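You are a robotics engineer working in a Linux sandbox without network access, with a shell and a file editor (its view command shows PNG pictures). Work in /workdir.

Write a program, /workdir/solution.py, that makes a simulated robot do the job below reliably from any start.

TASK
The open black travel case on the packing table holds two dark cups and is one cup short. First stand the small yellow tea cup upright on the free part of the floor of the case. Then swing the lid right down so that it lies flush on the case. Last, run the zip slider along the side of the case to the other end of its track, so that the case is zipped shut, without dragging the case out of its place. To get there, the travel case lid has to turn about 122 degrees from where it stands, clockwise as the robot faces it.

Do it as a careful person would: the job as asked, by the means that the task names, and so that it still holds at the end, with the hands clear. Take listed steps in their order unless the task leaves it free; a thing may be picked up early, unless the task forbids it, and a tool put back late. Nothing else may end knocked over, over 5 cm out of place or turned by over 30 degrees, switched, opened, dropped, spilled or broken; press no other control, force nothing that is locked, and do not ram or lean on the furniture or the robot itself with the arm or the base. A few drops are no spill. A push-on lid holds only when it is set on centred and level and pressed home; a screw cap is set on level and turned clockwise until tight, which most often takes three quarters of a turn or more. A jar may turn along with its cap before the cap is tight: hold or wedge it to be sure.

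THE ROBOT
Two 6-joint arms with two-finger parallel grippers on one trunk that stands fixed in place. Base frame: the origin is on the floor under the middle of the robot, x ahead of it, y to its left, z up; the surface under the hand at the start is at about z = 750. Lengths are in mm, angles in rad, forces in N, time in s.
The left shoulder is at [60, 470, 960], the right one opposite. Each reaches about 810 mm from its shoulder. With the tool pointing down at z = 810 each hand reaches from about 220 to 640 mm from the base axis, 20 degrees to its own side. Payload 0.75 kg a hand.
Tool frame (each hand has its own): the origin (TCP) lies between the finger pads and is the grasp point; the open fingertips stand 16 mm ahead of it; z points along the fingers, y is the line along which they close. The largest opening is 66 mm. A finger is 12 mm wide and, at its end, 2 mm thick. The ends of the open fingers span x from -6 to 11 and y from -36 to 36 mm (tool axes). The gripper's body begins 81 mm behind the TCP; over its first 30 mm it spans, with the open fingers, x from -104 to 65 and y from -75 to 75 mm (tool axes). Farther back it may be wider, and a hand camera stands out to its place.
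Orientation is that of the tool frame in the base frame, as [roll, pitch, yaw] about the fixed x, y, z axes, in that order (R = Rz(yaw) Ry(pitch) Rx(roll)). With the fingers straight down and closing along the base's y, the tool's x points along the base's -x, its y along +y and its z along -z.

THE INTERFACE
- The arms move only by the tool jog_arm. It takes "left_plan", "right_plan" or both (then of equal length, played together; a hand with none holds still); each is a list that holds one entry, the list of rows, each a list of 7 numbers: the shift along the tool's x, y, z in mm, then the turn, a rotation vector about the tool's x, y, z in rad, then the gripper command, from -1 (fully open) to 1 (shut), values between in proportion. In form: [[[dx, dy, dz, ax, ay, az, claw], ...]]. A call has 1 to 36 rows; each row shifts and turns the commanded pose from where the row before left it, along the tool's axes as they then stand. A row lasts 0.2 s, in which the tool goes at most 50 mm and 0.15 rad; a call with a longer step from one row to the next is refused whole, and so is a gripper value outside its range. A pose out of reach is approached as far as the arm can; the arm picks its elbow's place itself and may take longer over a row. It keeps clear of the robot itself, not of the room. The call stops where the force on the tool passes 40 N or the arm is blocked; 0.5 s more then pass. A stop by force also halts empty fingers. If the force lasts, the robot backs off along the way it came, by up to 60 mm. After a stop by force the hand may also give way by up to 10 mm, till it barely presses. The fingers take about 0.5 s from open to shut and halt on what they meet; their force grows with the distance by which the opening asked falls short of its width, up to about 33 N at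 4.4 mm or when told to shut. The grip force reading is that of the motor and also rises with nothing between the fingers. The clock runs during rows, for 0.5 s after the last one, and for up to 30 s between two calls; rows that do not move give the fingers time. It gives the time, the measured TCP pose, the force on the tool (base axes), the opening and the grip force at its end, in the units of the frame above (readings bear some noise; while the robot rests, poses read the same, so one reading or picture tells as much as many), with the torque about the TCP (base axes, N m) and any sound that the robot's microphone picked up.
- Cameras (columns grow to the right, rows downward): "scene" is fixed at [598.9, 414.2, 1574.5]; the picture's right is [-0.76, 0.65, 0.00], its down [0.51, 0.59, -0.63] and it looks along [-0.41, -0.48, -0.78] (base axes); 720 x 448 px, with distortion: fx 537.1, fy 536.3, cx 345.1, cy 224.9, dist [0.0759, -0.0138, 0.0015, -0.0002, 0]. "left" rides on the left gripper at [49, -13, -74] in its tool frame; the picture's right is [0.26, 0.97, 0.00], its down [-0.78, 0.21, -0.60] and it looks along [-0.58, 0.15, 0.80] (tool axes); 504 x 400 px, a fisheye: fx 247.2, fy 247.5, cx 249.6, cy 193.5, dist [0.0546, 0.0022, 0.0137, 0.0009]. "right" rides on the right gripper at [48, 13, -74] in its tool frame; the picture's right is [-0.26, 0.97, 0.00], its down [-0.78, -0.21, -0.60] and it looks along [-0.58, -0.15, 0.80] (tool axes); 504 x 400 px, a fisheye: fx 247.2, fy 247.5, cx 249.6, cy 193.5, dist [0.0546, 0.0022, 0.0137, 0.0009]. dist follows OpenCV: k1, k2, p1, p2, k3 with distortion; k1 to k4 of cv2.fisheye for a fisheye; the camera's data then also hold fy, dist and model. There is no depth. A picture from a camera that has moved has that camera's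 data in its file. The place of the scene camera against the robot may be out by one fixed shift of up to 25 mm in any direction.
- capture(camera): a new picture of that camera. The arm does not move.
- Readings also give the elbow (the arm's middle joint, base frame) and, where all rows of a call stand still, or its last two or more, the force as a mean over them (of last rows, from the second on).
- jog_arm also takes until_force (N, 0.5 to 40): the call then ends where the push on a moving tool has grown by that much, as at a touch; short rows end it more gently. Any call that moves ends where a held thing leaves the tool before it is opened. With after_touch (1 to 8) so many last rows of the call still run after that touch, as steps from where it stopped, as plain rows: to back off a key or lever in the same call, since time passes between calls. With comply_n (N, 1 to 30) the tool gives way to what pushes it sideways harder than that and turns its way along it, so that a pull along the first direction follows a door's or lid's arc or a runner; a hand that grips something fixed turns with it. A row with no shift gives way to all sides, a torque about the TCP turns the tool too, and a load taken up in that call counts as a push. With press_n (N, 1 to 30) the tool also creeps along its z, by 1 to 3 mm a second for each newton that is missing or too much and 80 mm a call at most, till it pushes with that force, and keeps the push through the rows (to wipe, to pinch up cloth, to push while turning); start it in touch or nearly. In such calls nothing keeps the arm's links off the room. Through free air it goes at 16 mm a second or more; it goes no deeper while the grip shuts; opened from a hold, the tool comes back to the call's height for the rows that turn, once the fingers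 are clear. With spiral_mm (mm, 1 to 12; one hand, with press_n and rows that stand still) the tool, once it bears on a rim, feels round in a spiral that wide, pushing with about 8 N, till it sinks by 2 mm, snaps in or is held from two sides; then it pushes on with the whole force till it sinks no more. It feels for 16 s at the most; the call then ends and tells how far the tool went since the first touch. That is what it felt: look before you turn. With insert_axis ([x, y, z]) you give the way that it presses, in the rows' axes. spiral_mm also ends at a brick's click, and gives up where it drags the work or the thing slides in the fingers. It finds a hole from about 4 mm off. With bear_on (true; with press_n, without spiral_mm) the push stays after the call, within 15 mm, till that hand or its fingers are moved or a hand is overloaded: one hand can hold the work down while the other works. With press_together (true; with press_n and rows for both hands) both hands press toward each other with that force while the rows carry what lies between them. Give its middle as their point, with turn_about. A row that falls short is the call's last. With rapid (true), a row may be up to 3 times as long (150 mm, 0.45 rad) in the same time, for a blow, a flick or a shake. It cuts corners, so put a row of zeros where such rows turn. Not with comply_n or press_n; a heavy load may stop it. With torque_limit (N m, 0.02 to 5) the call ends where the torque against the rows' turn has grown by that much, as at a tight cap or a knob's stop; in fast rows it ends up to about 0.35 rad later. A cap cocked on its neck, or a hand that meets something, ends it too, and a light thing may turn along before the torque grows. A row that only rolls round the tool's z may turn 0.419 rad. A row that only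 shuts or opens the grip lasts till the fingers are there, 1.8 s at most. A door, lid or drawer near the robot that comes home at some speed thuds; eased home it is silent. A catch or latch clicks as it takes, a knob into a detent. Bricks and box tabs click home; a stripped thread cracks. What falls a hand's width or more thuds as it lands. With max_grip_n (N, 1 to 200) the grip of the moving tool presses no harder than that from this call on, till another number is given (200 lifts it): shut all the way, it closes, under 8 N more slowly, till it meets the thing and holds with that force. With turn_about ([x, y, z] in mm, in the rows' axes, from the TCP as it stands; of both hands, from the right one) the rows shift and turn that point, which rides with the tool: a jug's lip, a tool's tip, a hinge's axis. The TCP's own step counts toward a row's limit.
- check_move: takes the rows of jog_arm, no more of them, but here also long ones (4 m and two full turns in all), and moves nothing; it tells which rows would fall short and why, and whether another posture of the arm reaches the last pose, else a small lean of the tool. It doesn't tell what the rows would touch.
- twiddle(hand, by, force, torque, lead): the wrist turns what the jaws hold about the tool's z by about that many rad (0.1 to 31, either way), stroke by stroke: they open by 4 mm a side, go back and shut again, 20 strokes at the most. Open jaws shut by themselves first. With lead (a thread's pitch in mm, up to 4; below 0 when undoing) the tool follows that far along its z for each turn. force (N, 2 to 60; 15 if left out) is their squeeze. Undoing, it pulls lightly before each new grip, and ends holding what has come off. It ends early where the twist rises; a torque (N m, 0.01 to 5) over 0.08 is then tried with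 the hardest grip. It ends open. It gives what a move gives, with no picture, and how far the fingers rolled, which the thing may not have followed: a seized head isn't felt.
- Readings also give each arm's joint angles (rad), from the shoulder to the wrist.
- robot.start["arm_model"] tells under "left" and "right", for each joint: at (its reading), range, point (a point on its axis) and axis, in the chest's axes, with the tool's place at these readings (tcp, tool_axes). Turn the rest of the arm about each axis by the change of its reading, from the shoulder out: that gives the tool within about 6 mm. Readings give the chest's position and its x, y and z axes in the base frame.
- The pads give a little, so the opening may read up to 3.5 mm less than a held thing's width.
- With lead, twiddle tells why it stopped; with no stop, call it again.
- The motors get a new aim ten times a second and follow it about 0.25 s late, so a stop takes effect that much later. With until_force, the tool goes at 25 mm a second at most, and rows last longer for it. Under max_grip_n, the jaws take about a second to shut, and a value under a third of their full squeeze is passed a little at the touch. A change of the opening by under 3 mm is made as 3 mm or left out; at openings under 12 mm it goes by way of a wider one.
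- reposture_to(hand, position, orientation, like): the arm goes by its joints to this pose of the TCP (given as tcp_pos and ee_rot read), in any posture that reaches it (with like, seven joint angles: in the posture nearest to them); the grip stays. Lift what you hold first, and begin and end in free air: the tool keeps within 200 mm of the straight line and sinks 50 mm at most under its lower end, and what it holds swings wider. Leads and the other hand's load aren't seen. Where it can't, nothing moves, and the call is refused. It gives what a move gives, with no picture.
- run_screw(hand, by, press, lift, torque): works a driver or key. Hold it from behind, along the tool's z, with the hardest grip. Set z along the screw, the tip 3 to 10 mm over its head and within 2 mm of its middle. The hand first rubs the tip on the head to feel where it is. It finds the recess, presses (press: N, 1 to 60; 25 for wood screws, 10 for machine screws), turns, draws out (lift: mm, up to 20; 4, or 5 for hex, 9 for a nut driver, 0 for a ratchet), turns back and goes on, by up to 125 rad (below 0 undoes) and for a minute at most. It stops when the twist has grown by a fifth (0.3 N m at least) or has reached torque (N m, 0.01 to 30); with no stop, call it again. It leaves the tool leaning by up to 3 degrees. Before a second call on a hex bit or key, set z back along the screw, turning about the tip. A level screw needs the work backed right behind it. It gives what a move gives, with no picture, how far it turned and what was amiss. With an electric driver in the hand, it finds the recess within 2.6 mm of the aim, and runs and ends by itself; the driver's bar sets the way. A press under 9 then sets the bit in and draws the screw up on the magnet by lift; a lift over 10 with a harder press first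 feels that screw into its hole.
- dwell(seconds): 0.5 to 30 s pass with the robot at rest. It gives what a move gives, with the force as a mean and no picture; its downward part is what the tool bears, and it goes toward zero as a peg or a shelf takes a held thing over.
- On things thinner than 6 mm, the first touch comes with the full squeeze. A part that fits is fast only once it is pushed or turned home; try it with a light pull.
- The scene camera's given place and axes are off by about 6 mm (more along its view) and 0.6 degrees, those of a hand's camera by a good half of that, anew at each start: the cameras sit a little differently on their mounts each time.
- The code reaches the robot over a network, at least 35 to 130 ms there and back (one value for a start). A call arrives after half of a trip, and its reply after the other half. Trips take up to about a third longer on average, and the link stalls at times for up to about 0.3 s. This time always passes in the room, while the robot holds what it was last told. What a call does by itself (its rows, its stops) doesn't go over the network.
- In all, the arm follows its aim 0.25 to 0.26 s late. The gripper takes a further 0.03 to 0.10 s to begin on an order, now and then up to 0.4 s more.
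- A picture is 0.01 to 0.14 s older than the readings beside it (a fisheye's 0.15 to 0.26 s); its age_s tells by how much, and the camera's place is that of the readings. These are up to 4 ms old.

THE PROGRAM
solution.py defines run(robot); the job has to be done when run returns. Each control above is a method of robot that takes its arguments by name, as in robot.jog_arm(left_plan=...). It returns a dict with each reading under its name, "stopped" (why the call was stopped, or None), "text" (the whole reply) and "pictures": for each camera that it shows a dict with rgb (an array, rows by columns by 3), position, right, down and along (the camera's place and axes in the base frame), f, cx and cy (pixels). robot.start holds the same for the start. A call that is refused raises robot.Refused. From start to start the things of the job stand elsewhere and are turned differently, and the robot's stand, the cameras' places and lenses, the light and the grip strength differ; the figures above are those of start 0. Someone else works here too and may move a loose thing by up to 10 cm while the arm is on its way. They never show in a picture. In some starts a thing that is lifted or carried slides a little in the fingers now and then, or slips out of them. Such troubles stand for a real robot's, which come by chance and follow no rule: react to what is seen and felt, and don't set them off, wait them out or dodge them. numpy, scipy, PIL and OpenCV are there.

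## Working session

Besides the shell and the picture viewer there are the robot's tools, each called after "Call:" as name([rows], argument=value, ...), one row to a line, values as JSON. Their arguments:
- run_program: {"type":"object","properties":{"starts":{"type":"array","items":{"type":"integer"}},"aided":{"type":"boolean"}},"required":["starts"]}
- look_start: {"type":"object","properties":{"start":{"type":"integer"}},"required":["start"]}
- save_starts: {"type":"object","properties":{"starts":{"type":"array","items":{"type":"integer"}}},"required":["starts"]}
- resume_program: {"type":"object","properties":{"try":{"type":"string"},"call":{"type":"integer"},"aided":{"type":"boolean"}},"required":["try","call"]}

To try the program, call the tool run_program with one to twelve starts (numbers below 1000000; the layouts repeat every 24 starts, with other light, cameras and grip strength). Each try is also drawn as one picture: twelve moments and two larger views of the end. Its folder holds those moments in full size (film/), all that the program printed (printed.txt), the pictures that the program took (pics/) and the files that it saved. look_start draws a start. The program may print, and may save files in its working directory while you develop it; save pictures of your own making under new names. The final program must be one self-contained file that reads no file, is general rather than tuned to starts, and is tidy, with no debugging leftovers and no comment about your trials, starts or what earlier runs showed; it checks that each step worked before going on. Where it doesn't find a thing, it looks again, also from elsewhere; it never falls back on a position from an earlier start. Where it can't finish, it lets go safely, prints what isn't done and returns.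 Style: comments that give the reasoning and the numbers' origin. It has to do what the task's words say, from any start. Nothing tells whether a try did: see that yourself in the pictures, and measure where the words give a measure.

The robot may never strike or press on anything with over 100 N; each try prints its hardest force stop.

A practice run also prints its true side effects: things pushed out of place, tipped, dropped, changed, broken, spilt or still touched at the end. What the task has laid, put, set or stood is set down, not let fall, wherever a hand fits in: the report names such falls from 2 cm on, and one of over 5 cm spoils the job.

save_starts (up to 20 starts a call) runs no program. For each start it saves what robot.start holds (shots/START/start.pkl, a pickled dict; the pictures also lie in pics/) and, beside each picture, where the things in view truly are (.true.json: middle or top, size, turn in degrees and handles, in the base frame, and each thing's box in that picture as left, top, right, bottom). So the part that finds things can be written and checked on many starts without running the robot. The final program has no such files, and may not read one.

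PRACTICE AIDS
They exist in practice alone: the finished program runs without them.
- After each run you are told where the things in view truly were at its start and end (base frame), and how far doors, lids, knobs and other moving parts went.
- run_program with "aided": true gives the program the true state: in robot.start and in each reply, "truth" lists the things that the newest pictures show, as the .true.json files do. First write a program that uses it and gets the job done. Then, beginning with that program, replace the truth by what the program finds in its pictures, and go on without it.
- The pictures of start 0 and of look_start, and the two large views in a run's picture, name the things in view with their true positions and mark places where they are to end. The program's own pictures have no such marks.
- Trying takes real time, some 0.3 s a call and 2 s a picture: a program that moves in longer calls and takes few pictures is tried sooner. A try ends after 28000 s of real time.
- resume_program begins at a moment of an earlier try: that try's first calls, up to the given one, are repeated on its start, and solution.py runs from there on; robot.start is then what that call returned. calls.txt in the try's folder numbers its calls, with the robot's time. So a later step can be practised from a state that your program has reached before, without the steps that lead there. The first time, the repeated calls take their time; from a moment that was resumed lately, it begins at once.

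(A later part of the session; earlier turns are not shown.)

View /workdir/pics/scenes0.png

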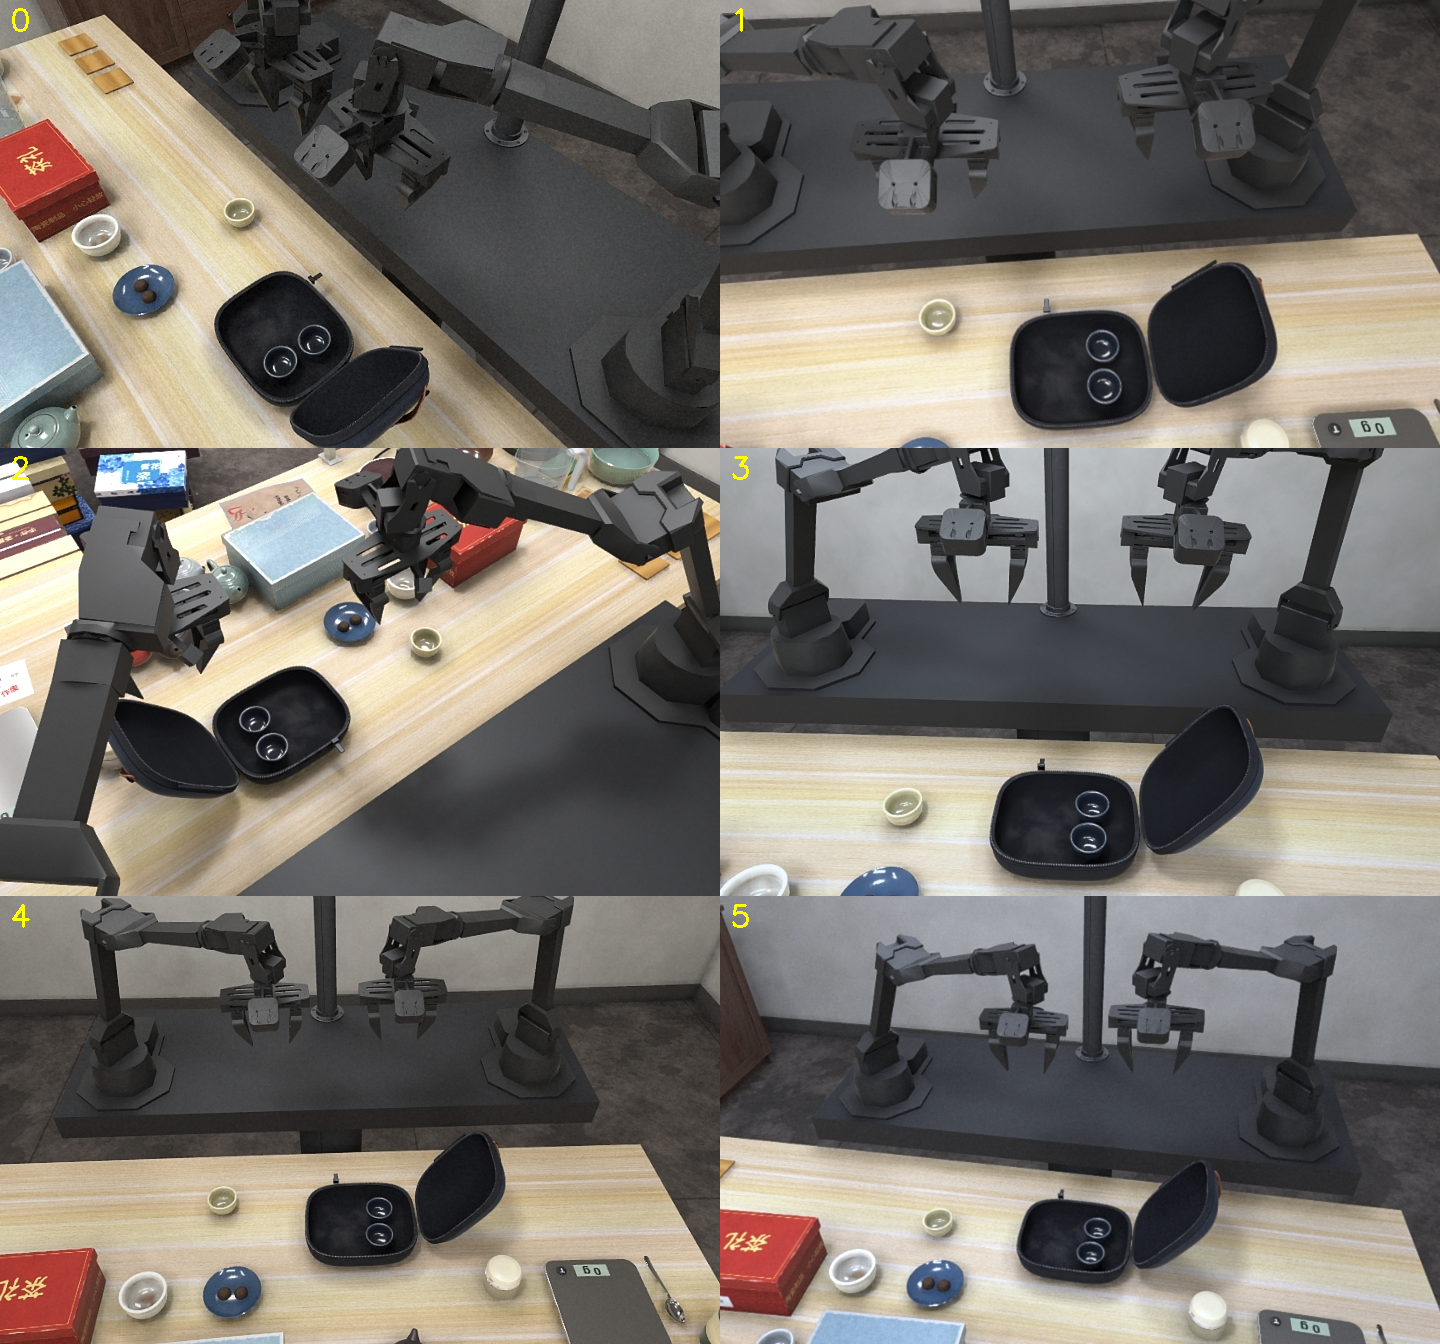

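View /workdir/pics/scenes1.png

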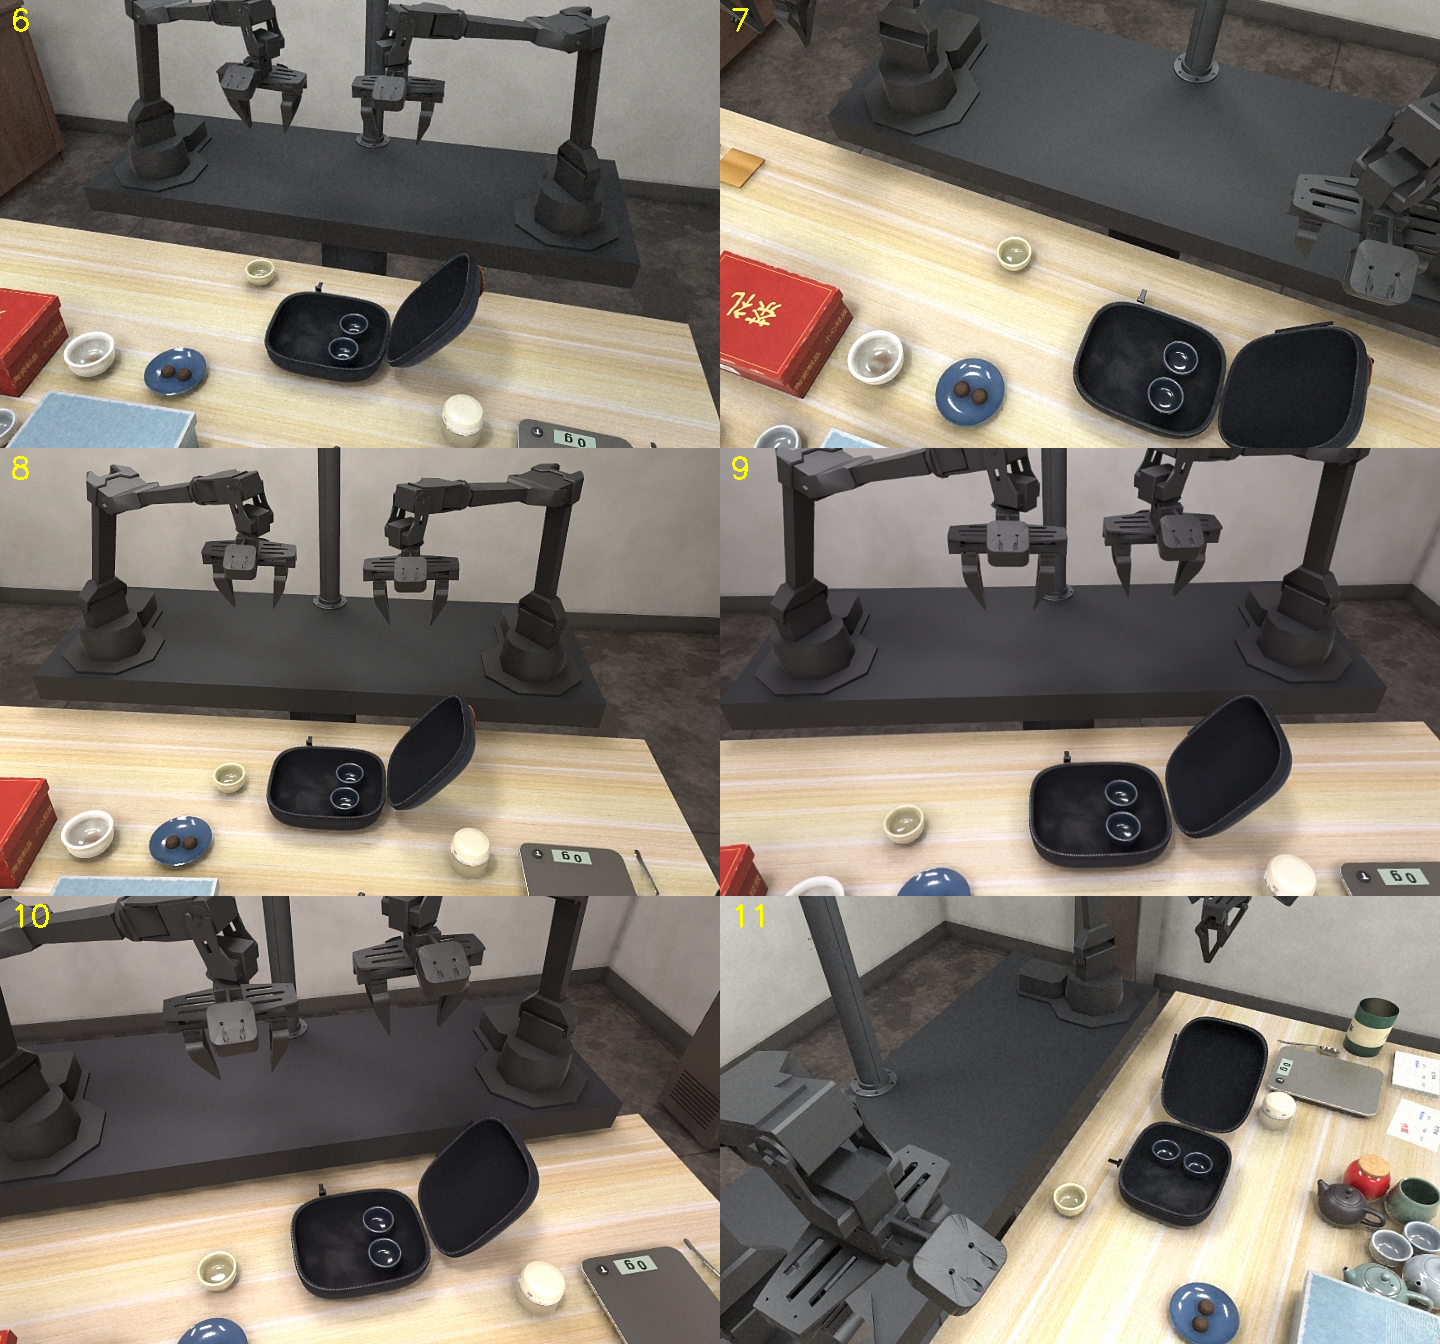

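View /workdir/pics/scenes3.png

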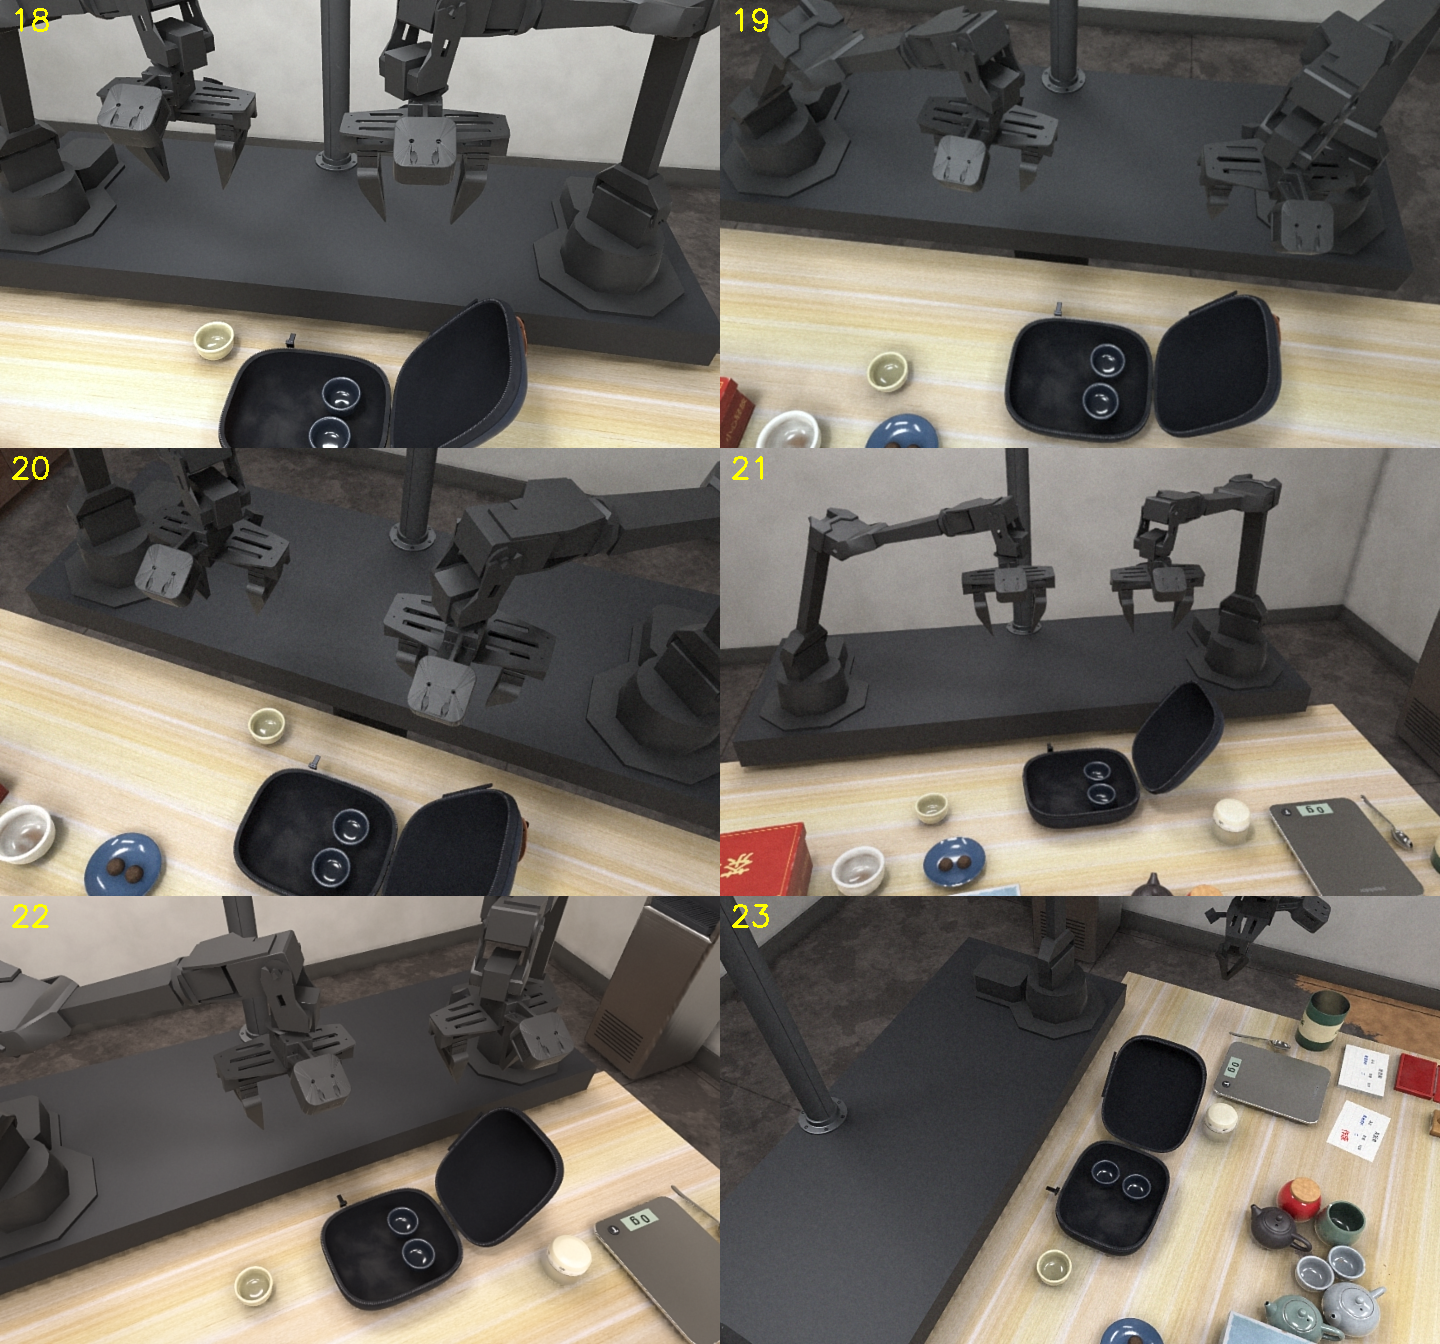

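```bash
mkdir -p /workdir/dev; cd /workdir; cat > dev/kin.py <<'E'
import numpy as np, pickle
from scipy.spatial.transform import Rotation as Rot
from scipy.optimize import least_squares
d=pickle.load(open('/workdir/shots/0/start.pkl','rb'))
AM=d['arm_model']
def fk(hand,q,pts=False):
    m=AM[hand]; R=np.eye(3); t=np.zeros(3); P=[]
    for i in range(7):
        a=np.array(m['axis'][i]); p=np.array(m['point'][i])
        P.append(R@p+t+[0,0,960])
        if np.linalg.norm(a)<.5: continue
        Ri=Rot.from_rotvec(a/np.linalg.norm(a)*(q[i]-m['at'][i])).as_matrix()
        t=t+R@(p-Ri@p); R=R@Ri
    out=(R@np.array(m['tcp'])+t+[0,0,960], R@np.array(m['tool_axes']).T)
    return out+(P,) if pts else out
def ik(hand,p,R,q0=None):
    m=AM[hand]; idx=[0,1,3,4,5,6]
    q0=np.array(m['at']) if q0 is None else np.array(q0)
    rg=np.array(m['range'])[idx]
    def f(x):
        q=np.zeros(7); q[idx]=x
        pp,RR=fk(hand,q)
        return np.r_[pp-p,200*Rot.from_matrix(RR@R.T).as_rotvec()]
    r=least_squares(f,np.clip(q0[idx],rg[:,0]+1e-3,rg[:,1]-1e-3),bounds=(rg[:,0],rg[:,1]))
    q=np.zeros(7); q[idx]=r.x
    return q,np.linalg.norm(r.fun)
E
cat > dev/base.py <<'E'
import numpy as np, pickle, time
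from scipy.spatial.transform import Rotation as Rot
def unit(v):
    v=np.asarray(v,float); return v/np.linalg.norm(v)
def aim(az,lean,roll=0):
    """fingers lean from straight down by lean (deg) toward azimuth az; camera looks toward az"""
    R0=np.diag([-1.,1,-1])
    return Rot.from_euler('z',az,degrees=True).as_matrix()@Rot.from_euler('y',-lean,degrees=True).as_matrix()@R0@Rot.from_euler('z',roll,degrees=True).as_matrix()
class B:
    def __init__(s,robot):
        s.r=robot; s.last=robot.start; s.claw={'left':-1,'right':-1}; s.log=[]; s.n=0
    def pose(s,h):
        return np.array(s.last[h+'_tcp_pos'],float), Rot.from_euler('xyz',s.last[h+'_ee_rot']).as_matrix()
    def show(s,h,tag=''):
        L=s.last
        print(tag,h,'t',L['clock'],L[h+'_tcp_pos'],L[h+'_ee_rot'],'F',L[h+'_force'],'T',L[h+'_wrist_torque'],'open',L[h+'_opening'],L[h+'_finger_force'],'q',L[h+'_joint angles'],'stopped',L['stopped'])
    def rows(s,h,p,R,step=40,turn=.12,claw=None):
        p0,R0=s.pose(h); rv=Rot.from_matrix(R0.T@R).as_rotvec()
        n=int(max(1,np.ceil(np.linalg.norm(p-p0)/step),np.ceil(np.linalg.norm(rv)/turn)))
        if claw is not None: s.claw[h]=claw
        out=[]
        for i in range(n):
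            Ri=R0@Rot.from_rotvec(rv*i/n).as_matrix()
            out.append([*map(float,Ri.T@(p-p0)/n),*map(float,rv/n),float(s.claw[h])])
        return out
    def go(s,h,p,R=None,step=40,turn=.12,claw=None,tag='',**kw):
        p=np.array(p,float)
        if R is None: R=s.pose(h)[1]
        rows=s.rows(h,p,R,step,turn,claw)
        for i in range(0,len(rows),36):
            s.last=s.r.jog_arm(**{h+'_plan':[rows[i:i+36]]},**kw)
            if s.last['stopped']: break
        p1,R1=s.pose(h)
        s.show(h,tag); print('    err',np.round(p1-p,1),np.round(np.degrees(Rot.from_matrix(R1@R.T).as_rotvec()),1))
        return s.last
    def snap(s,cam,name=None):
        r=s.r.capture(camera=cam)
        d={k:v for k,v in r.items()}
        for k,v in s.last.items():
            if k not in d: d[k]=v
        s.n+=1
        pickle.dump(d,open(f'snap_{s.n:02d}_{name or cam}.pkl','wb'))
        return r['pictures'][cam]
E
cat dev/base.py > solution.py; cat >> solution.py <<'E'
def run(robot):
    b=B(robot)
    print(robot.start.keys())
    r=b.go('right',[260,-200,980],aim(0,0))
    print(r['text']); print(r.keys(), r['pictures'].keys())
    r=robot.capture(camera='right'); print(r['text']); print(r.keys())
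    b.last=robot.jog_arm(right_plan=[[[0,0,0,0,0,0,-1]]]); b.show('right')
    b.last=robot.jog_arm(right_plan=[[[0,0,0,0,0,0,-1]]]); b.show('right')
    for i in range(4):
        b.last=robot.jog_arm(right_plan=[[[0,2,0,0,0,0,-1]]]); b.show('right')
    for i in range(4):
        b.last=robot.jog_arm(right_plan=[[[0,0,-2,0,0,0,-1]]]); b.show('right')
    b.snap('right')
    b.go('right',[307-25*.7,-224-25*.7,850],aim(45,20)); b.snap('right')
    b.go('right',[307-10*.7,-224-10*.7,815],aim(45,20)); b.snap('right')
    b.go('right',[300,-224,950],aim(45,20))
    b.go('right',[370,0,920],aim(55,20)); b.snap('right')
    b.go('right',[370,0,1020],aim(70,45)); b.snap('right')
    b.go('right',[300,-250,1020],aim(45,20))
    b.go('left',[280,30,920],aim(0,0)); b.snap('left')
    b.go('left',[270,5,840],aim(0,15)); b.snap('left')
    b.go('left',[260,5,820],aim(0,30)); b.snap('left')
    b.go('left',[260,5,820],aim(0,30),claw=1); b.snap('left')
    b.go('left',[200,50,1000],aim(0,15),claw=-1)
    b.go('left',[220,300,1060],aim(0,15)); b.snap('left')
    b.go('left',[380,440,1060],aim(-90,15)); b.snap('left')
    b.go('left',[400,400,980],aim(-90,30)); b.snap('left')
    b.snap('scene')
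E
```

```text
(no output)
```

Call:
run_program(starts=[0], aided=true)

```text
start 0: the program ran to its end; ended at 33 s after 39 calls; force stops 0; side effects: none; picture: runs/003_start0/film.png
truly, at the start (base frame, mm): tea cup middle [307.0, -224.0, 767.0], turned 27.0 degrees; travel case top [400.0, 50.0, 755.0], turned 1.0 degrees; travel case lid middle [399.0, 245.0, 868.0], turned to 125.0 degrees (shut 0.0, open 125.0); zip slider middle [301.0, 5.0, 798.0], slid to 95.0 (shut 0.0, open 95.0); tea cup middle [368.0, 90.0, 771.0], turned 1.0 degrees; travel case middle [400.0, 50.0, 773.0], turned 0.0 degrees; tea cup middle [432.0, 85.0, 771.0], turned 1.0 degrees; pressed tea button middle [530.0, -175.0, 761.0], turned -90.0 degrees; tea dish middle [530.0, -190.0, 759.0], turned -90.0 degrees; pressed tea button middle [530.0, -205.0, 761.0], turned -90.0 degrees
truly, at the end (base frame, mm): tea cup middle [340.0, -293.0, 767.0], turned 26.0 degrees; travel case top [400.0, 50.0, 755.0], turned 1.0 degrees; travel case lid middle [399.0, 245.0, 868.0], turned to 125.0 degrees (shut 0.0, open 125.0); zip slider middle [301.0, 5.0, 798.0], slid to 95.0 (shut 0.0, open 95.0); tea scale tare button middle [514.0, 415.0, 769.0], slid to -0.0 (shut 0.0, open 2.0); dial middle [530.0, 300.0, 798.0], turned to 0.0 degrees (shut 0.0, open 355.0); tea timer middle [530.0, 300.0, 767.0], turned -90.0 degrees; tea scale middle [600.0, 470.0, 759.0], turned -90.0 degrees; pressed tea button middle [530.0, -205.0, 761.0], turned -90.0 degrees; pressed tea button middle [530.0, -175.0, 761.0], turned -90.0 degrees; tea dish middle [530.0, -190.0, 759.0], turned -90.0 degrees; tasting bowl middle [540.0, -340.0, 773.0], turned -90.0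 degrees; tea cup middle [368.0, 90.0, 771.0], turned 1.0 degrees; tea cup middle [432.0, 85.0, 771.0], turned 1.0 degrees; tea tin middle [655.0, 650.0, 805.0], turned -90.0 degrees; travel case middle [400.0, 50.0, 773.0], turned 0.0 degrees
truly, parts that move: travel case lid turns from 0 (shut) to 125 (open) degrees: 125 at the start, 125 to 125 on the way, 125 at the end; zip slider slides from 0 (shut) to 95 (open) mm: 95 at the start, 95 to 95 on the way, 95 at the end; dial turns from 0 (shut) to 355 (open) degrees: 0 at the start, 0 to 0 on the way, 0 at the end; tea scale tare button slides from 0 (shut) to 2 (open) mm: -0 at the start, -0 to -0 on the way, -0 at the end
-0.162, 0.0, 2.211, -0.01, 0.771, 0.014] stopped None
    err [ -1.4  -4.1 -12. ] [-1.4  0.9  0.1]
 right t 15.6 [373.5, 3.7, 935.1] [3.142, 0.37, -2.188] F [-8.7, -14.4, -1.9] T [0.14, -0.18, 0.02] open 65.9 0.0 q [0.991, 0.532, 0.0, 1.264, -0.017, 0.976, 0.045] stopped None
    err [ 3.5  3.7 15.1] [ 1.  -0.7 -0.4]
 right t 17.1 [372.4, 2.3, 1003.4] [3.131, 0.757, -1.92] F [11.5, 14.9, 0.9] T [-0.29, 0.19, 0.14] open 65.9 0.0 q [0.908, 0.3, 0.0, 1.541, 0.396, 0.609, -0.564] stopped None
    err [  2.4   2.3 -16.6] [-1.4  1.   0.4]
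 right t 19.2 [297.9, -248.5, 1021.8] [3.125, 0.382, -2.36] F [9.8, 9.4, 2.4] T [0.3, -0.19, -0.02] open 65.9 0.1 q [0.728, -0.34, 0.0, 2.098, 0.042, 1.004, -0.073] stopped None
    err [-2.1  1.5  1.8] [ 2.  -0.7  0.1]
 left t 21.0 [281.4, 32.6, 922.5] [-3.14, 0.003, -3.138] F [-3.9, 10.0, -0.5] T [0.17, 0.23, 0.0] open 65.9 0.1 q [1.103, 0.508, 0.0, 1.3, -0.002, 1.33, 1.107] stopped None
    err [1.4 2.6 2.5] [-0.1 -0.2  0.2]
 left t 22.2 [273.4, 3.1, 845.1] [-3.134, 0.261, -3.138] F [2.1, -3.3, 4.7] T [0.2, 0.13, 0.12] open 65.9 0.1 q [1.237, 0.623, 0.0, 1.401, -0.284, 1.044, 1.374] stopped None
    err [ 3.4 -1.9  5.1] [-0.4  0.   0.1]
 left t 23.4 [258.5, 3.4, 818.7] [-3.141, 0.523, -3.14] F [-0.3, -3.3, 4.3] T [0.24, 0.03, 0.21] open 65.9 0.0 q [1.363, 0.654, 0.0, 1.518, -0.641, 0.958, 1.738] stopped None
    err [-1.5 -1.6 -1.3] [-0.   0.   0.1]
 left t 24.7 [258.6, 5.7, 816.4] [3.135, 0.529, 3.138] F [0.9, -3.6, 2.7] T [0.0, 0.09, 0.1] open 0.0 23.7 q [1.363, 0.656, 0.0, 1.527, -0.651, 0.956, 1.745] stopped None
    err [-1.4  0.7 -3.6] [ 0.3 -0.3 -0. ]
 left t 26.4 [201.6, 49.8, 982.4] [3.105, 0.262, 3.128] F [-0.8, -0.1, -7.8] T [-0.22, -0.16, -0.07] open 65.9 0.0 q [1.363, 0.284, 0.0, 1.475, -0.269, 1.368, 1.405] stopped None
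    err [  1.6  -0.2 -17.6] [ 2.  -0.  -0.2]
 left t 28.4 [219.2, 301.1, 1065.7] [-3.103, 0.262, -3.133] F [5.3, -7.6, 5.0] T [-0.2, -0.23, 0.0] open 65.9 0.1 q [0.984, -0.55, 0.0, 2.08, -0.199, 1.435, 0.997] stopped None
    err [-0.8  1.1  5.7] [-2.1 -0.  -0.1]
 left t 31.7 [375.7, 440.4, 1060.7] [-3.135, 0.27, 1.581] F [-10.3, -2.2, -7.0] T [-0.12, -0.26, 0.07] open 65.9 0.0 q [-0.075, -0.138, 0.0, 1.749, 0.267, 1.555, -1.644] stopped None
    err [-4.3  0.4  0.7] [-0.5  0.4  0.5]
 left t 32.9 [402.0, 402.4, 986.0] [3.136, 0.515, 1.562] F [1.8, 0.5, 5.9] T [0.08, 0.18, -0.11] open 65.9 0.1 q [-0.089, 0.003, 0.0, 1.908, 0.531, 1.319, -1.827] stopped None
    err [2.  2.4 6. ] [ 0.5 -0.3 -0.3]
```

```bash
cd /workdir/runs/003_start0; ls . pics | head -100; head -75 printed.txt | cut -c1-260; cat calls.txt | head -20
```

```text
.:
calls.txt
film
film.png
pics
printed.txt
snap_01_right.pkl
snap_02_right.pkl
snap_03_right.pkl
snap_04_right.pkl
snap_05_right.pkl
snap_06_left.pkl
snap_07_left.pkl
snap_08_left.pkl
snap_09_left.pkl
snap_10_left.pkl
snap_11_left.pkl
snap_12_left.pkl
snap_13_scene.pkl
solution.py

pics:
000_left.json
000_left.png
000_right.json
000_right.png
000_scene.json
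000_scene.png
002_right.json
002_right.png
014_right.json
014_right.png
017_right.json
017_right.png
019_right.json
019_right.png
022_right.json
022_right.png
025_right.json
025_right.png
028_left.json
028_left.png
031_left.json
031_left.png
033_left.json
033_left.png
035_left.json
035_left.png
039_left.json
039_left.png
041_left.json
041_left.png
043_left.json
043_left.png
044_scene.json
044_scene.png
dict_keys(['stopped', 'text', 'clock', 'left_tcp_pos', 'left_ee_rot', 'left_force', 'left_wrist_torque', 'left_opening', 'left_finger_force', 'left_joint angles', 'left_elbow', 'right_tcp_pos', 'right_ee_rot', 'right_force', 'right_wrist_torque', 'right_openin
 right t 1.6 [260.0, -198.9, 977.5] [-3.13, -0.01, -3.14] F [7.7, 12.0, 1.6] T [-0.25, 0.12, 0.02] open 65.9 0.0 q [0.935, -0.023, 0.0, 1.878, 0.002, 1.304, 0.932] stopped None
    err [ 0.   1.1 -2.5] [-0.7  0.6  0.1]
clock: 1.6
left_tcp_pos: [264.7, 117.2, 1100.2]
left_ee_rot: [3.133, -0.007, 3.141]
left_force: [-3.6, 3.8, -3.7]
left_wrist_torque: [-0.16, -0.21, 0.0]
left_opening: 65.9
left_finger_force: 0.1
left_joint angles: [1.044, 0.192, 0.0, 1.189, 0.003, 1.772, 1.044]
left_elbow: [118.0, 370.0, 1242.9]
right_tcp_pos: [260.0, -198.9, 977.5]
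right_ee_rot: [-3.13, -0.01, -3.14]
right_force: [7.7, 12.0, 1.6]
right_wrist_torque: [-0.25, 0.12, 0.02]
right_opening: 65.9
right_finger_force: 0.0
right_joint angles: [0.935, -0.023, 0.0, 1.878, 0.002, 1.304, 0.932]
right_elbow: [91.0, -428.2, 1261.0]
right joints allow a turn about the tool's z of: [2.094, -3.84]
chest position: [0.1, 0.1, 960.0]
chest axes: [[1.0, 0.0, 0.0], [0.0, 1.0, 0.0], [0.0, 0.0, 1.0]]
dict_keys(['stopped', 'text', 'clock', 'left_tcp_pos', 'left_ee_rot', 'left_force', 'left_wrist_torque', 'left_opening', 'left_finger_force', 'left_joint angles', 'left_elbow', 'right_tcp_pos', 'right_ee_rot', 'right_force', 'right_wrist_torque', 'right_openin
taken
dict_keys(['stopped', 'text', 'taken', 'truth', 'pictures'])
 right t 2.4 [259.5, -200.1, 976.8] [-3.13, -0.01, -3.14] F [9.5, 12.6, 2.4] T [-0.32, 0.17, 0.02] open 65.9 0.0 q [0.934, -0.028, 0.0, 1.887, 0.002, 1.299, 0.932] stopped None
 right t 3.1 [259.5, -200.2, 976.8] [-3.13, -0.01, -3.14] F [9.1, 12.7, 1.4] T [-0.38, 0.14, -0.02] open 65.9 0.2 q [0.934, -0.028, 0.0, 1.887, 0.002, 1.299, 0.932] stopped None
 right t 4.0 [259.4, -200.2, 976.9] [-3.13, -0.008, 3.142] F [2.2, 1.9, -3.2] T [-0.29, 0.12, 0.01] open 65.9 0.0 q [0.934, -0.028, 0.0, 1.887, 0.002, 1.299, 0.932] stopped None
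 right t 4.8 [259.2, -199.4, 976.9] [-3.131, -0.008, -3.14] F [-0.2, -1.6, -3.6] T [-0.33, 0.13, 0.08] open 65.9 0.1 q [0.935, -0.028, 0.0, 1.887, 0.002, 1.297, 0.932] stopped None
 right t 5.5 [258.2, -197.7, 977.8] [-3.135, -0.007, -3.138] F [-3.4, -4.7, -4.1] T [-0.22, 0.04, 0.11] open 65.9 0.1 q [0.941, -0.03, 0.0, 1.883, 0.002, 1.297, 0.935] stopped None
 right t 6.3 [258.7, -194.5, 980.6] [3.142, 0.0, -3.138] F [-4.5, -7.4, -4.4] T [0.13, -0.15, 0.05] open 65.9 0.1 q [0.944, -0.03, 0.0, 1.874, 0.002, 1.297, 0.941] stopped None
 right t 7.0 [258.8, -193.6, 982.1] [3.14, 0.0, -3.138] F [-5.3, -7.9, -5.8] T [0.32, -0.29, 0.01] open 65.9 0.1 q [0.946, -0.03, 0.0, 1.869, 0.002, 1.299, 0.942] stopped None
 right t 7.8 [258.6, -193.8, 982.9] [3.14, 0.0, -3.138] F [-6.3, -7.2, -6.2] T [0.3, -0.29, 0.0] open 65.9 0.0 q [0.946, -0.028, 0.0, 1.866, 0.002, 1.304, 0.942] stopped None
 right t 8.5 [258.5, -193.7, 984.6] [-3.14, -0.002, -3.138] F [-5.4, -6.3, -5.5] T [0.28, -0.27, 0.05] open 65.9 0.0 q [0.946, -0.028, 0.0, 1.859, 0.002, 1.314, 0.942] stopped None
 right t 9.2 [259.1, -192.8, 986.8] [3.142, -0.002, -3.138] F [-5.0, -6.0, -5.5] T [0.26, -0.27, -0.03] open 65.9 0.0 q [0.946, -0.028, 0.0, 1.852, 0.002, 1.319, 0.942] stopped None
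 right t 11.4 [291.1, -237.0, 857.0] [3.138, 0.365, -2.361] F [-0.2, 1.8, 6.2] T [-0.23, 0.16, 0.03] open 65.9 0.0 q [0.789, -0.028, 0.0, 2.412, 0.002, 0.394, 0.003] stopped None
    err [1.6 4.5 7. ] [ 0.8 -0.5 -0.2]
 right t 12.4 [296.7, -234.3, 814.0] [-3.14, 0.342, -2.356] F [-6.2, -7.6, 4.1] T [-0.24, 0.28, -0.04] open 65.9 0.0 q [0.784, 0.129, 0.0, 2.412, -0.003, 0.258, 0.002] stopped None
    err [-3.3 -3.3 -1. ] [-0.3  0.2 -0. ]
 right t 13.8 [298.6, -228.1, 938.0] [-3.136, 0.321, -2.353] F [1.5, 0.2, -9.2] T [0.08, -0.18, 0.12] open 65.9 0.0 q [0.796, -0.162, 0.0, 2.211, -0.01, 0.771, 0.014] stopped None
    err [ -1.4  -4.1 -12. ] [-1.4  0.9  0.1]
 right t 15.6 [373.5, 3.7, 935.1] [3.142, 0.37, -2.188] F [-8.7, -14.4, -1.9] T [0.14, -0.18, 0.02] open 65.9 0.0 q [0.991, 0.532, 0.0, 1.264, -0.017, 0.976, 0.045] stopped None
    err [ 3.5  3.7 15.1] [ 1.  -0.7 -0.4]
 right t 17.1 [372.4, 2.3, 1003.4] [3.131, 0.757, -1.92] F [11.5, 14.9, 0.9] T [-0.29, 0.19, 0.14] open 65.9 0.0 q [0.908, 0.3, 0.0, 1.541, 0.396, 0.609, -0.564] stopped None
    err [  2.4   2.3 -16.6] [-1.4  1.   0.4]
 right t 19.2 [297.9, -248.5, 1021.8] [3.125, 0.382, -2.36] F [9.8, 9.4, 2.4] T [0.3, -0.19, -0.02] open 65.9 0.1 q [0.728, -0.34, 0.0, 2.098, 0.042, 1.004, -0.073] stopped None
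    err [-2.1  1.5  1.8] [ 2.  -0.7  0.1]
 left t 21.0 [281.4, 32.6, 922.5] [-3.14, 0.003, -3.138] F [-3.9, 10.0, -0.5] T [0.17, 0.23, 0.0] open 65.9 0.1 q [1.103, 0.508, 0.0, 1.3, -0.002, 1.33, 1.107] stopped None
    err [1.4 2.6 2.5] [-0.1 -0.2  0.2]
 left t 22.2 [273.4, 3.1, 845.1] [-3.134, 0.261, -3.138] F [2.1, -3.3, 4.7] T [0.2, 0.13, 0.12] open 65.9 0.1 q [1.237, 0.623, 0.0, 1.401, -0.284, 1.044, 1.374] stopped None
    err [ 3.4 -1.9  5.1] [-0.4  0.   0.1]
 left t 23.4 [258.5, 3.4, 818.7] [-3.141, 0.523, -3.14] F [-0.3, -3.3, 4.3] T [0.24, 0.03, 0.21] open 65.9 0.0 q [1.363, 0.654, 0.0, 1.518, -0.641, 0.958, 1.738] stopped None
    err [-1.5 -1.6 -1.3] [-0.   0.   0.1]
 left t 24.7 [258.6, 5.7, 816.4] [3.135, 0.529, 3.138] F [0.9, -3.6, 2.7] T [0.0, 0.09, 0.1] open 0.0 23.7 q [1.363, 0.656, 0.0, 1.527, -0.651, 0.956, 1.745] stopped None
    err [-1.4  0.7 -3.6] [ 0.3 -0.3 -0. ]
 left t 26.4 [201.6, 49.8, 982.4] [3.105, 0.262, 3.128] F [-0.8, -0.1, -7.8] T [-0.22, -0.16, -0.07] open 65.9 0.0 q [1.363, 0.284, 0.0, 1.475, -0.269, 1.368, 1.405] stopped None
    err [  1.6  -0.2 -17.6] [ 2.  -0.  -0.2]
 left t 28.4 [219.2, 301.1, 1065.7] [-3.103, 0.262, -3.133] F [5.3, -7.6, 5.0] T [-0.2, -0.23, 0.0] open 65.9 0.1 q [0.984, -0.55, 0.0, 2.08, -0.199, 1.435, 0.997] stopped None
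    err [-0.8  1.1  5.7] [-2.1 -0.  -0.1]
 left t 31.7 [375.7, 440.4, 1060.7] [-3.135, 0.27, 1.581] F [-10.3, -2.2, -7.0] T [-0.12, -0.26, 0.07] open 65.9 0.0 q [-0.075, -0.138, 0.0, 1.749, 0.267, 1.555, -1.644] stopped None
    err [-4.3  0.4  0.7] [-0.5  0.4  0.5]
 left t 32.9 [402.0, 402.4, 986.0] [3.136, 0.515, 1.562] F [1.8, 0.5, 5.9] T [0.08, 0.18, -0.11] open 65.9 0.1 q [-0.089, 0.003, 0.0, 1.908, 0.531, 1.319, -1.827] stopped None
    err [2.  2.4 6. ] [ 0.5 -0.3 -0.3]
1 1.6 s jog_arm
2 1.6 s capture
3 2.4 s jog_arm
4 3.1 s jog_arm
5 4.0 s jog_arm
6 4.8 s jog_arm
7 5.5 s jog_arm
8 6.3 s jog_arm
9 7.0 s jog_arm
10 7.8 s jog_arm
11 8.5 s jog_arm
12 9.2 s jog_arm
13 9.3 s capture
14 11.4 s jog_arm
15 11.5 s capture
16 12.4 s jog_arm
17 12.5 s capture
18 13.8 s jog_arm
19 15.6 s jog_arm
20 15.6 s capture
```

```bash
cd /workdir; cat > dev/mont.py <<'E'
import sys,cv2,numpy as np
# usage: mont.py out cols scale files...
out,cols,sc=sys.argv[1],int(sys.argv[2]),float(sys.argv[3])
ims=[]
for f in sys.argv[4:]:
    im=cv2.imread(f); im=cv2.resize(im,None,fx=sc,fy=sc,interpolation=cv2.INTER_CUBIC if sc>1 else cv2.INTER_AREA)
    cv2.putText(im,'/'.join(f.split('/')[-3::2]),(5,18),0,.55,(0,255,255),1); ims.append(im)
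h=max(i.shape[0] for i in ims); w=max(i.shape[1] for i in ims)
ims=[cv2.copyMakeBorder(i,0,h-i.shape[0],0,w-i.shape[1],0) for i in ims]
while len(ims)%cols: ims.append(np.zeros_like(ims[0]))
cv2.imwrite(out,np.vstack([np.hstack(ims[i:i+cols]) for i in range(0,len(ims),cols)]))
E
P=runs/003_start0/pics; python3 dev/mont.py pics/m1.png 2 1.5 $P/014_right.png $P/019_right.png $P/022_right.png $P/025_right.png;  python3 dev/mont.py pics/m2.png 2 1.5 $P/028_left.png $P/031_left.png $P/033_left.png $P/035_left.png;  python3 dev/mont.py pics/m3.png 2 1.5 $P/039_left.png $P/041_left.png $P/043_left.png $P/044_scene.png
```

```text
(no output)
```

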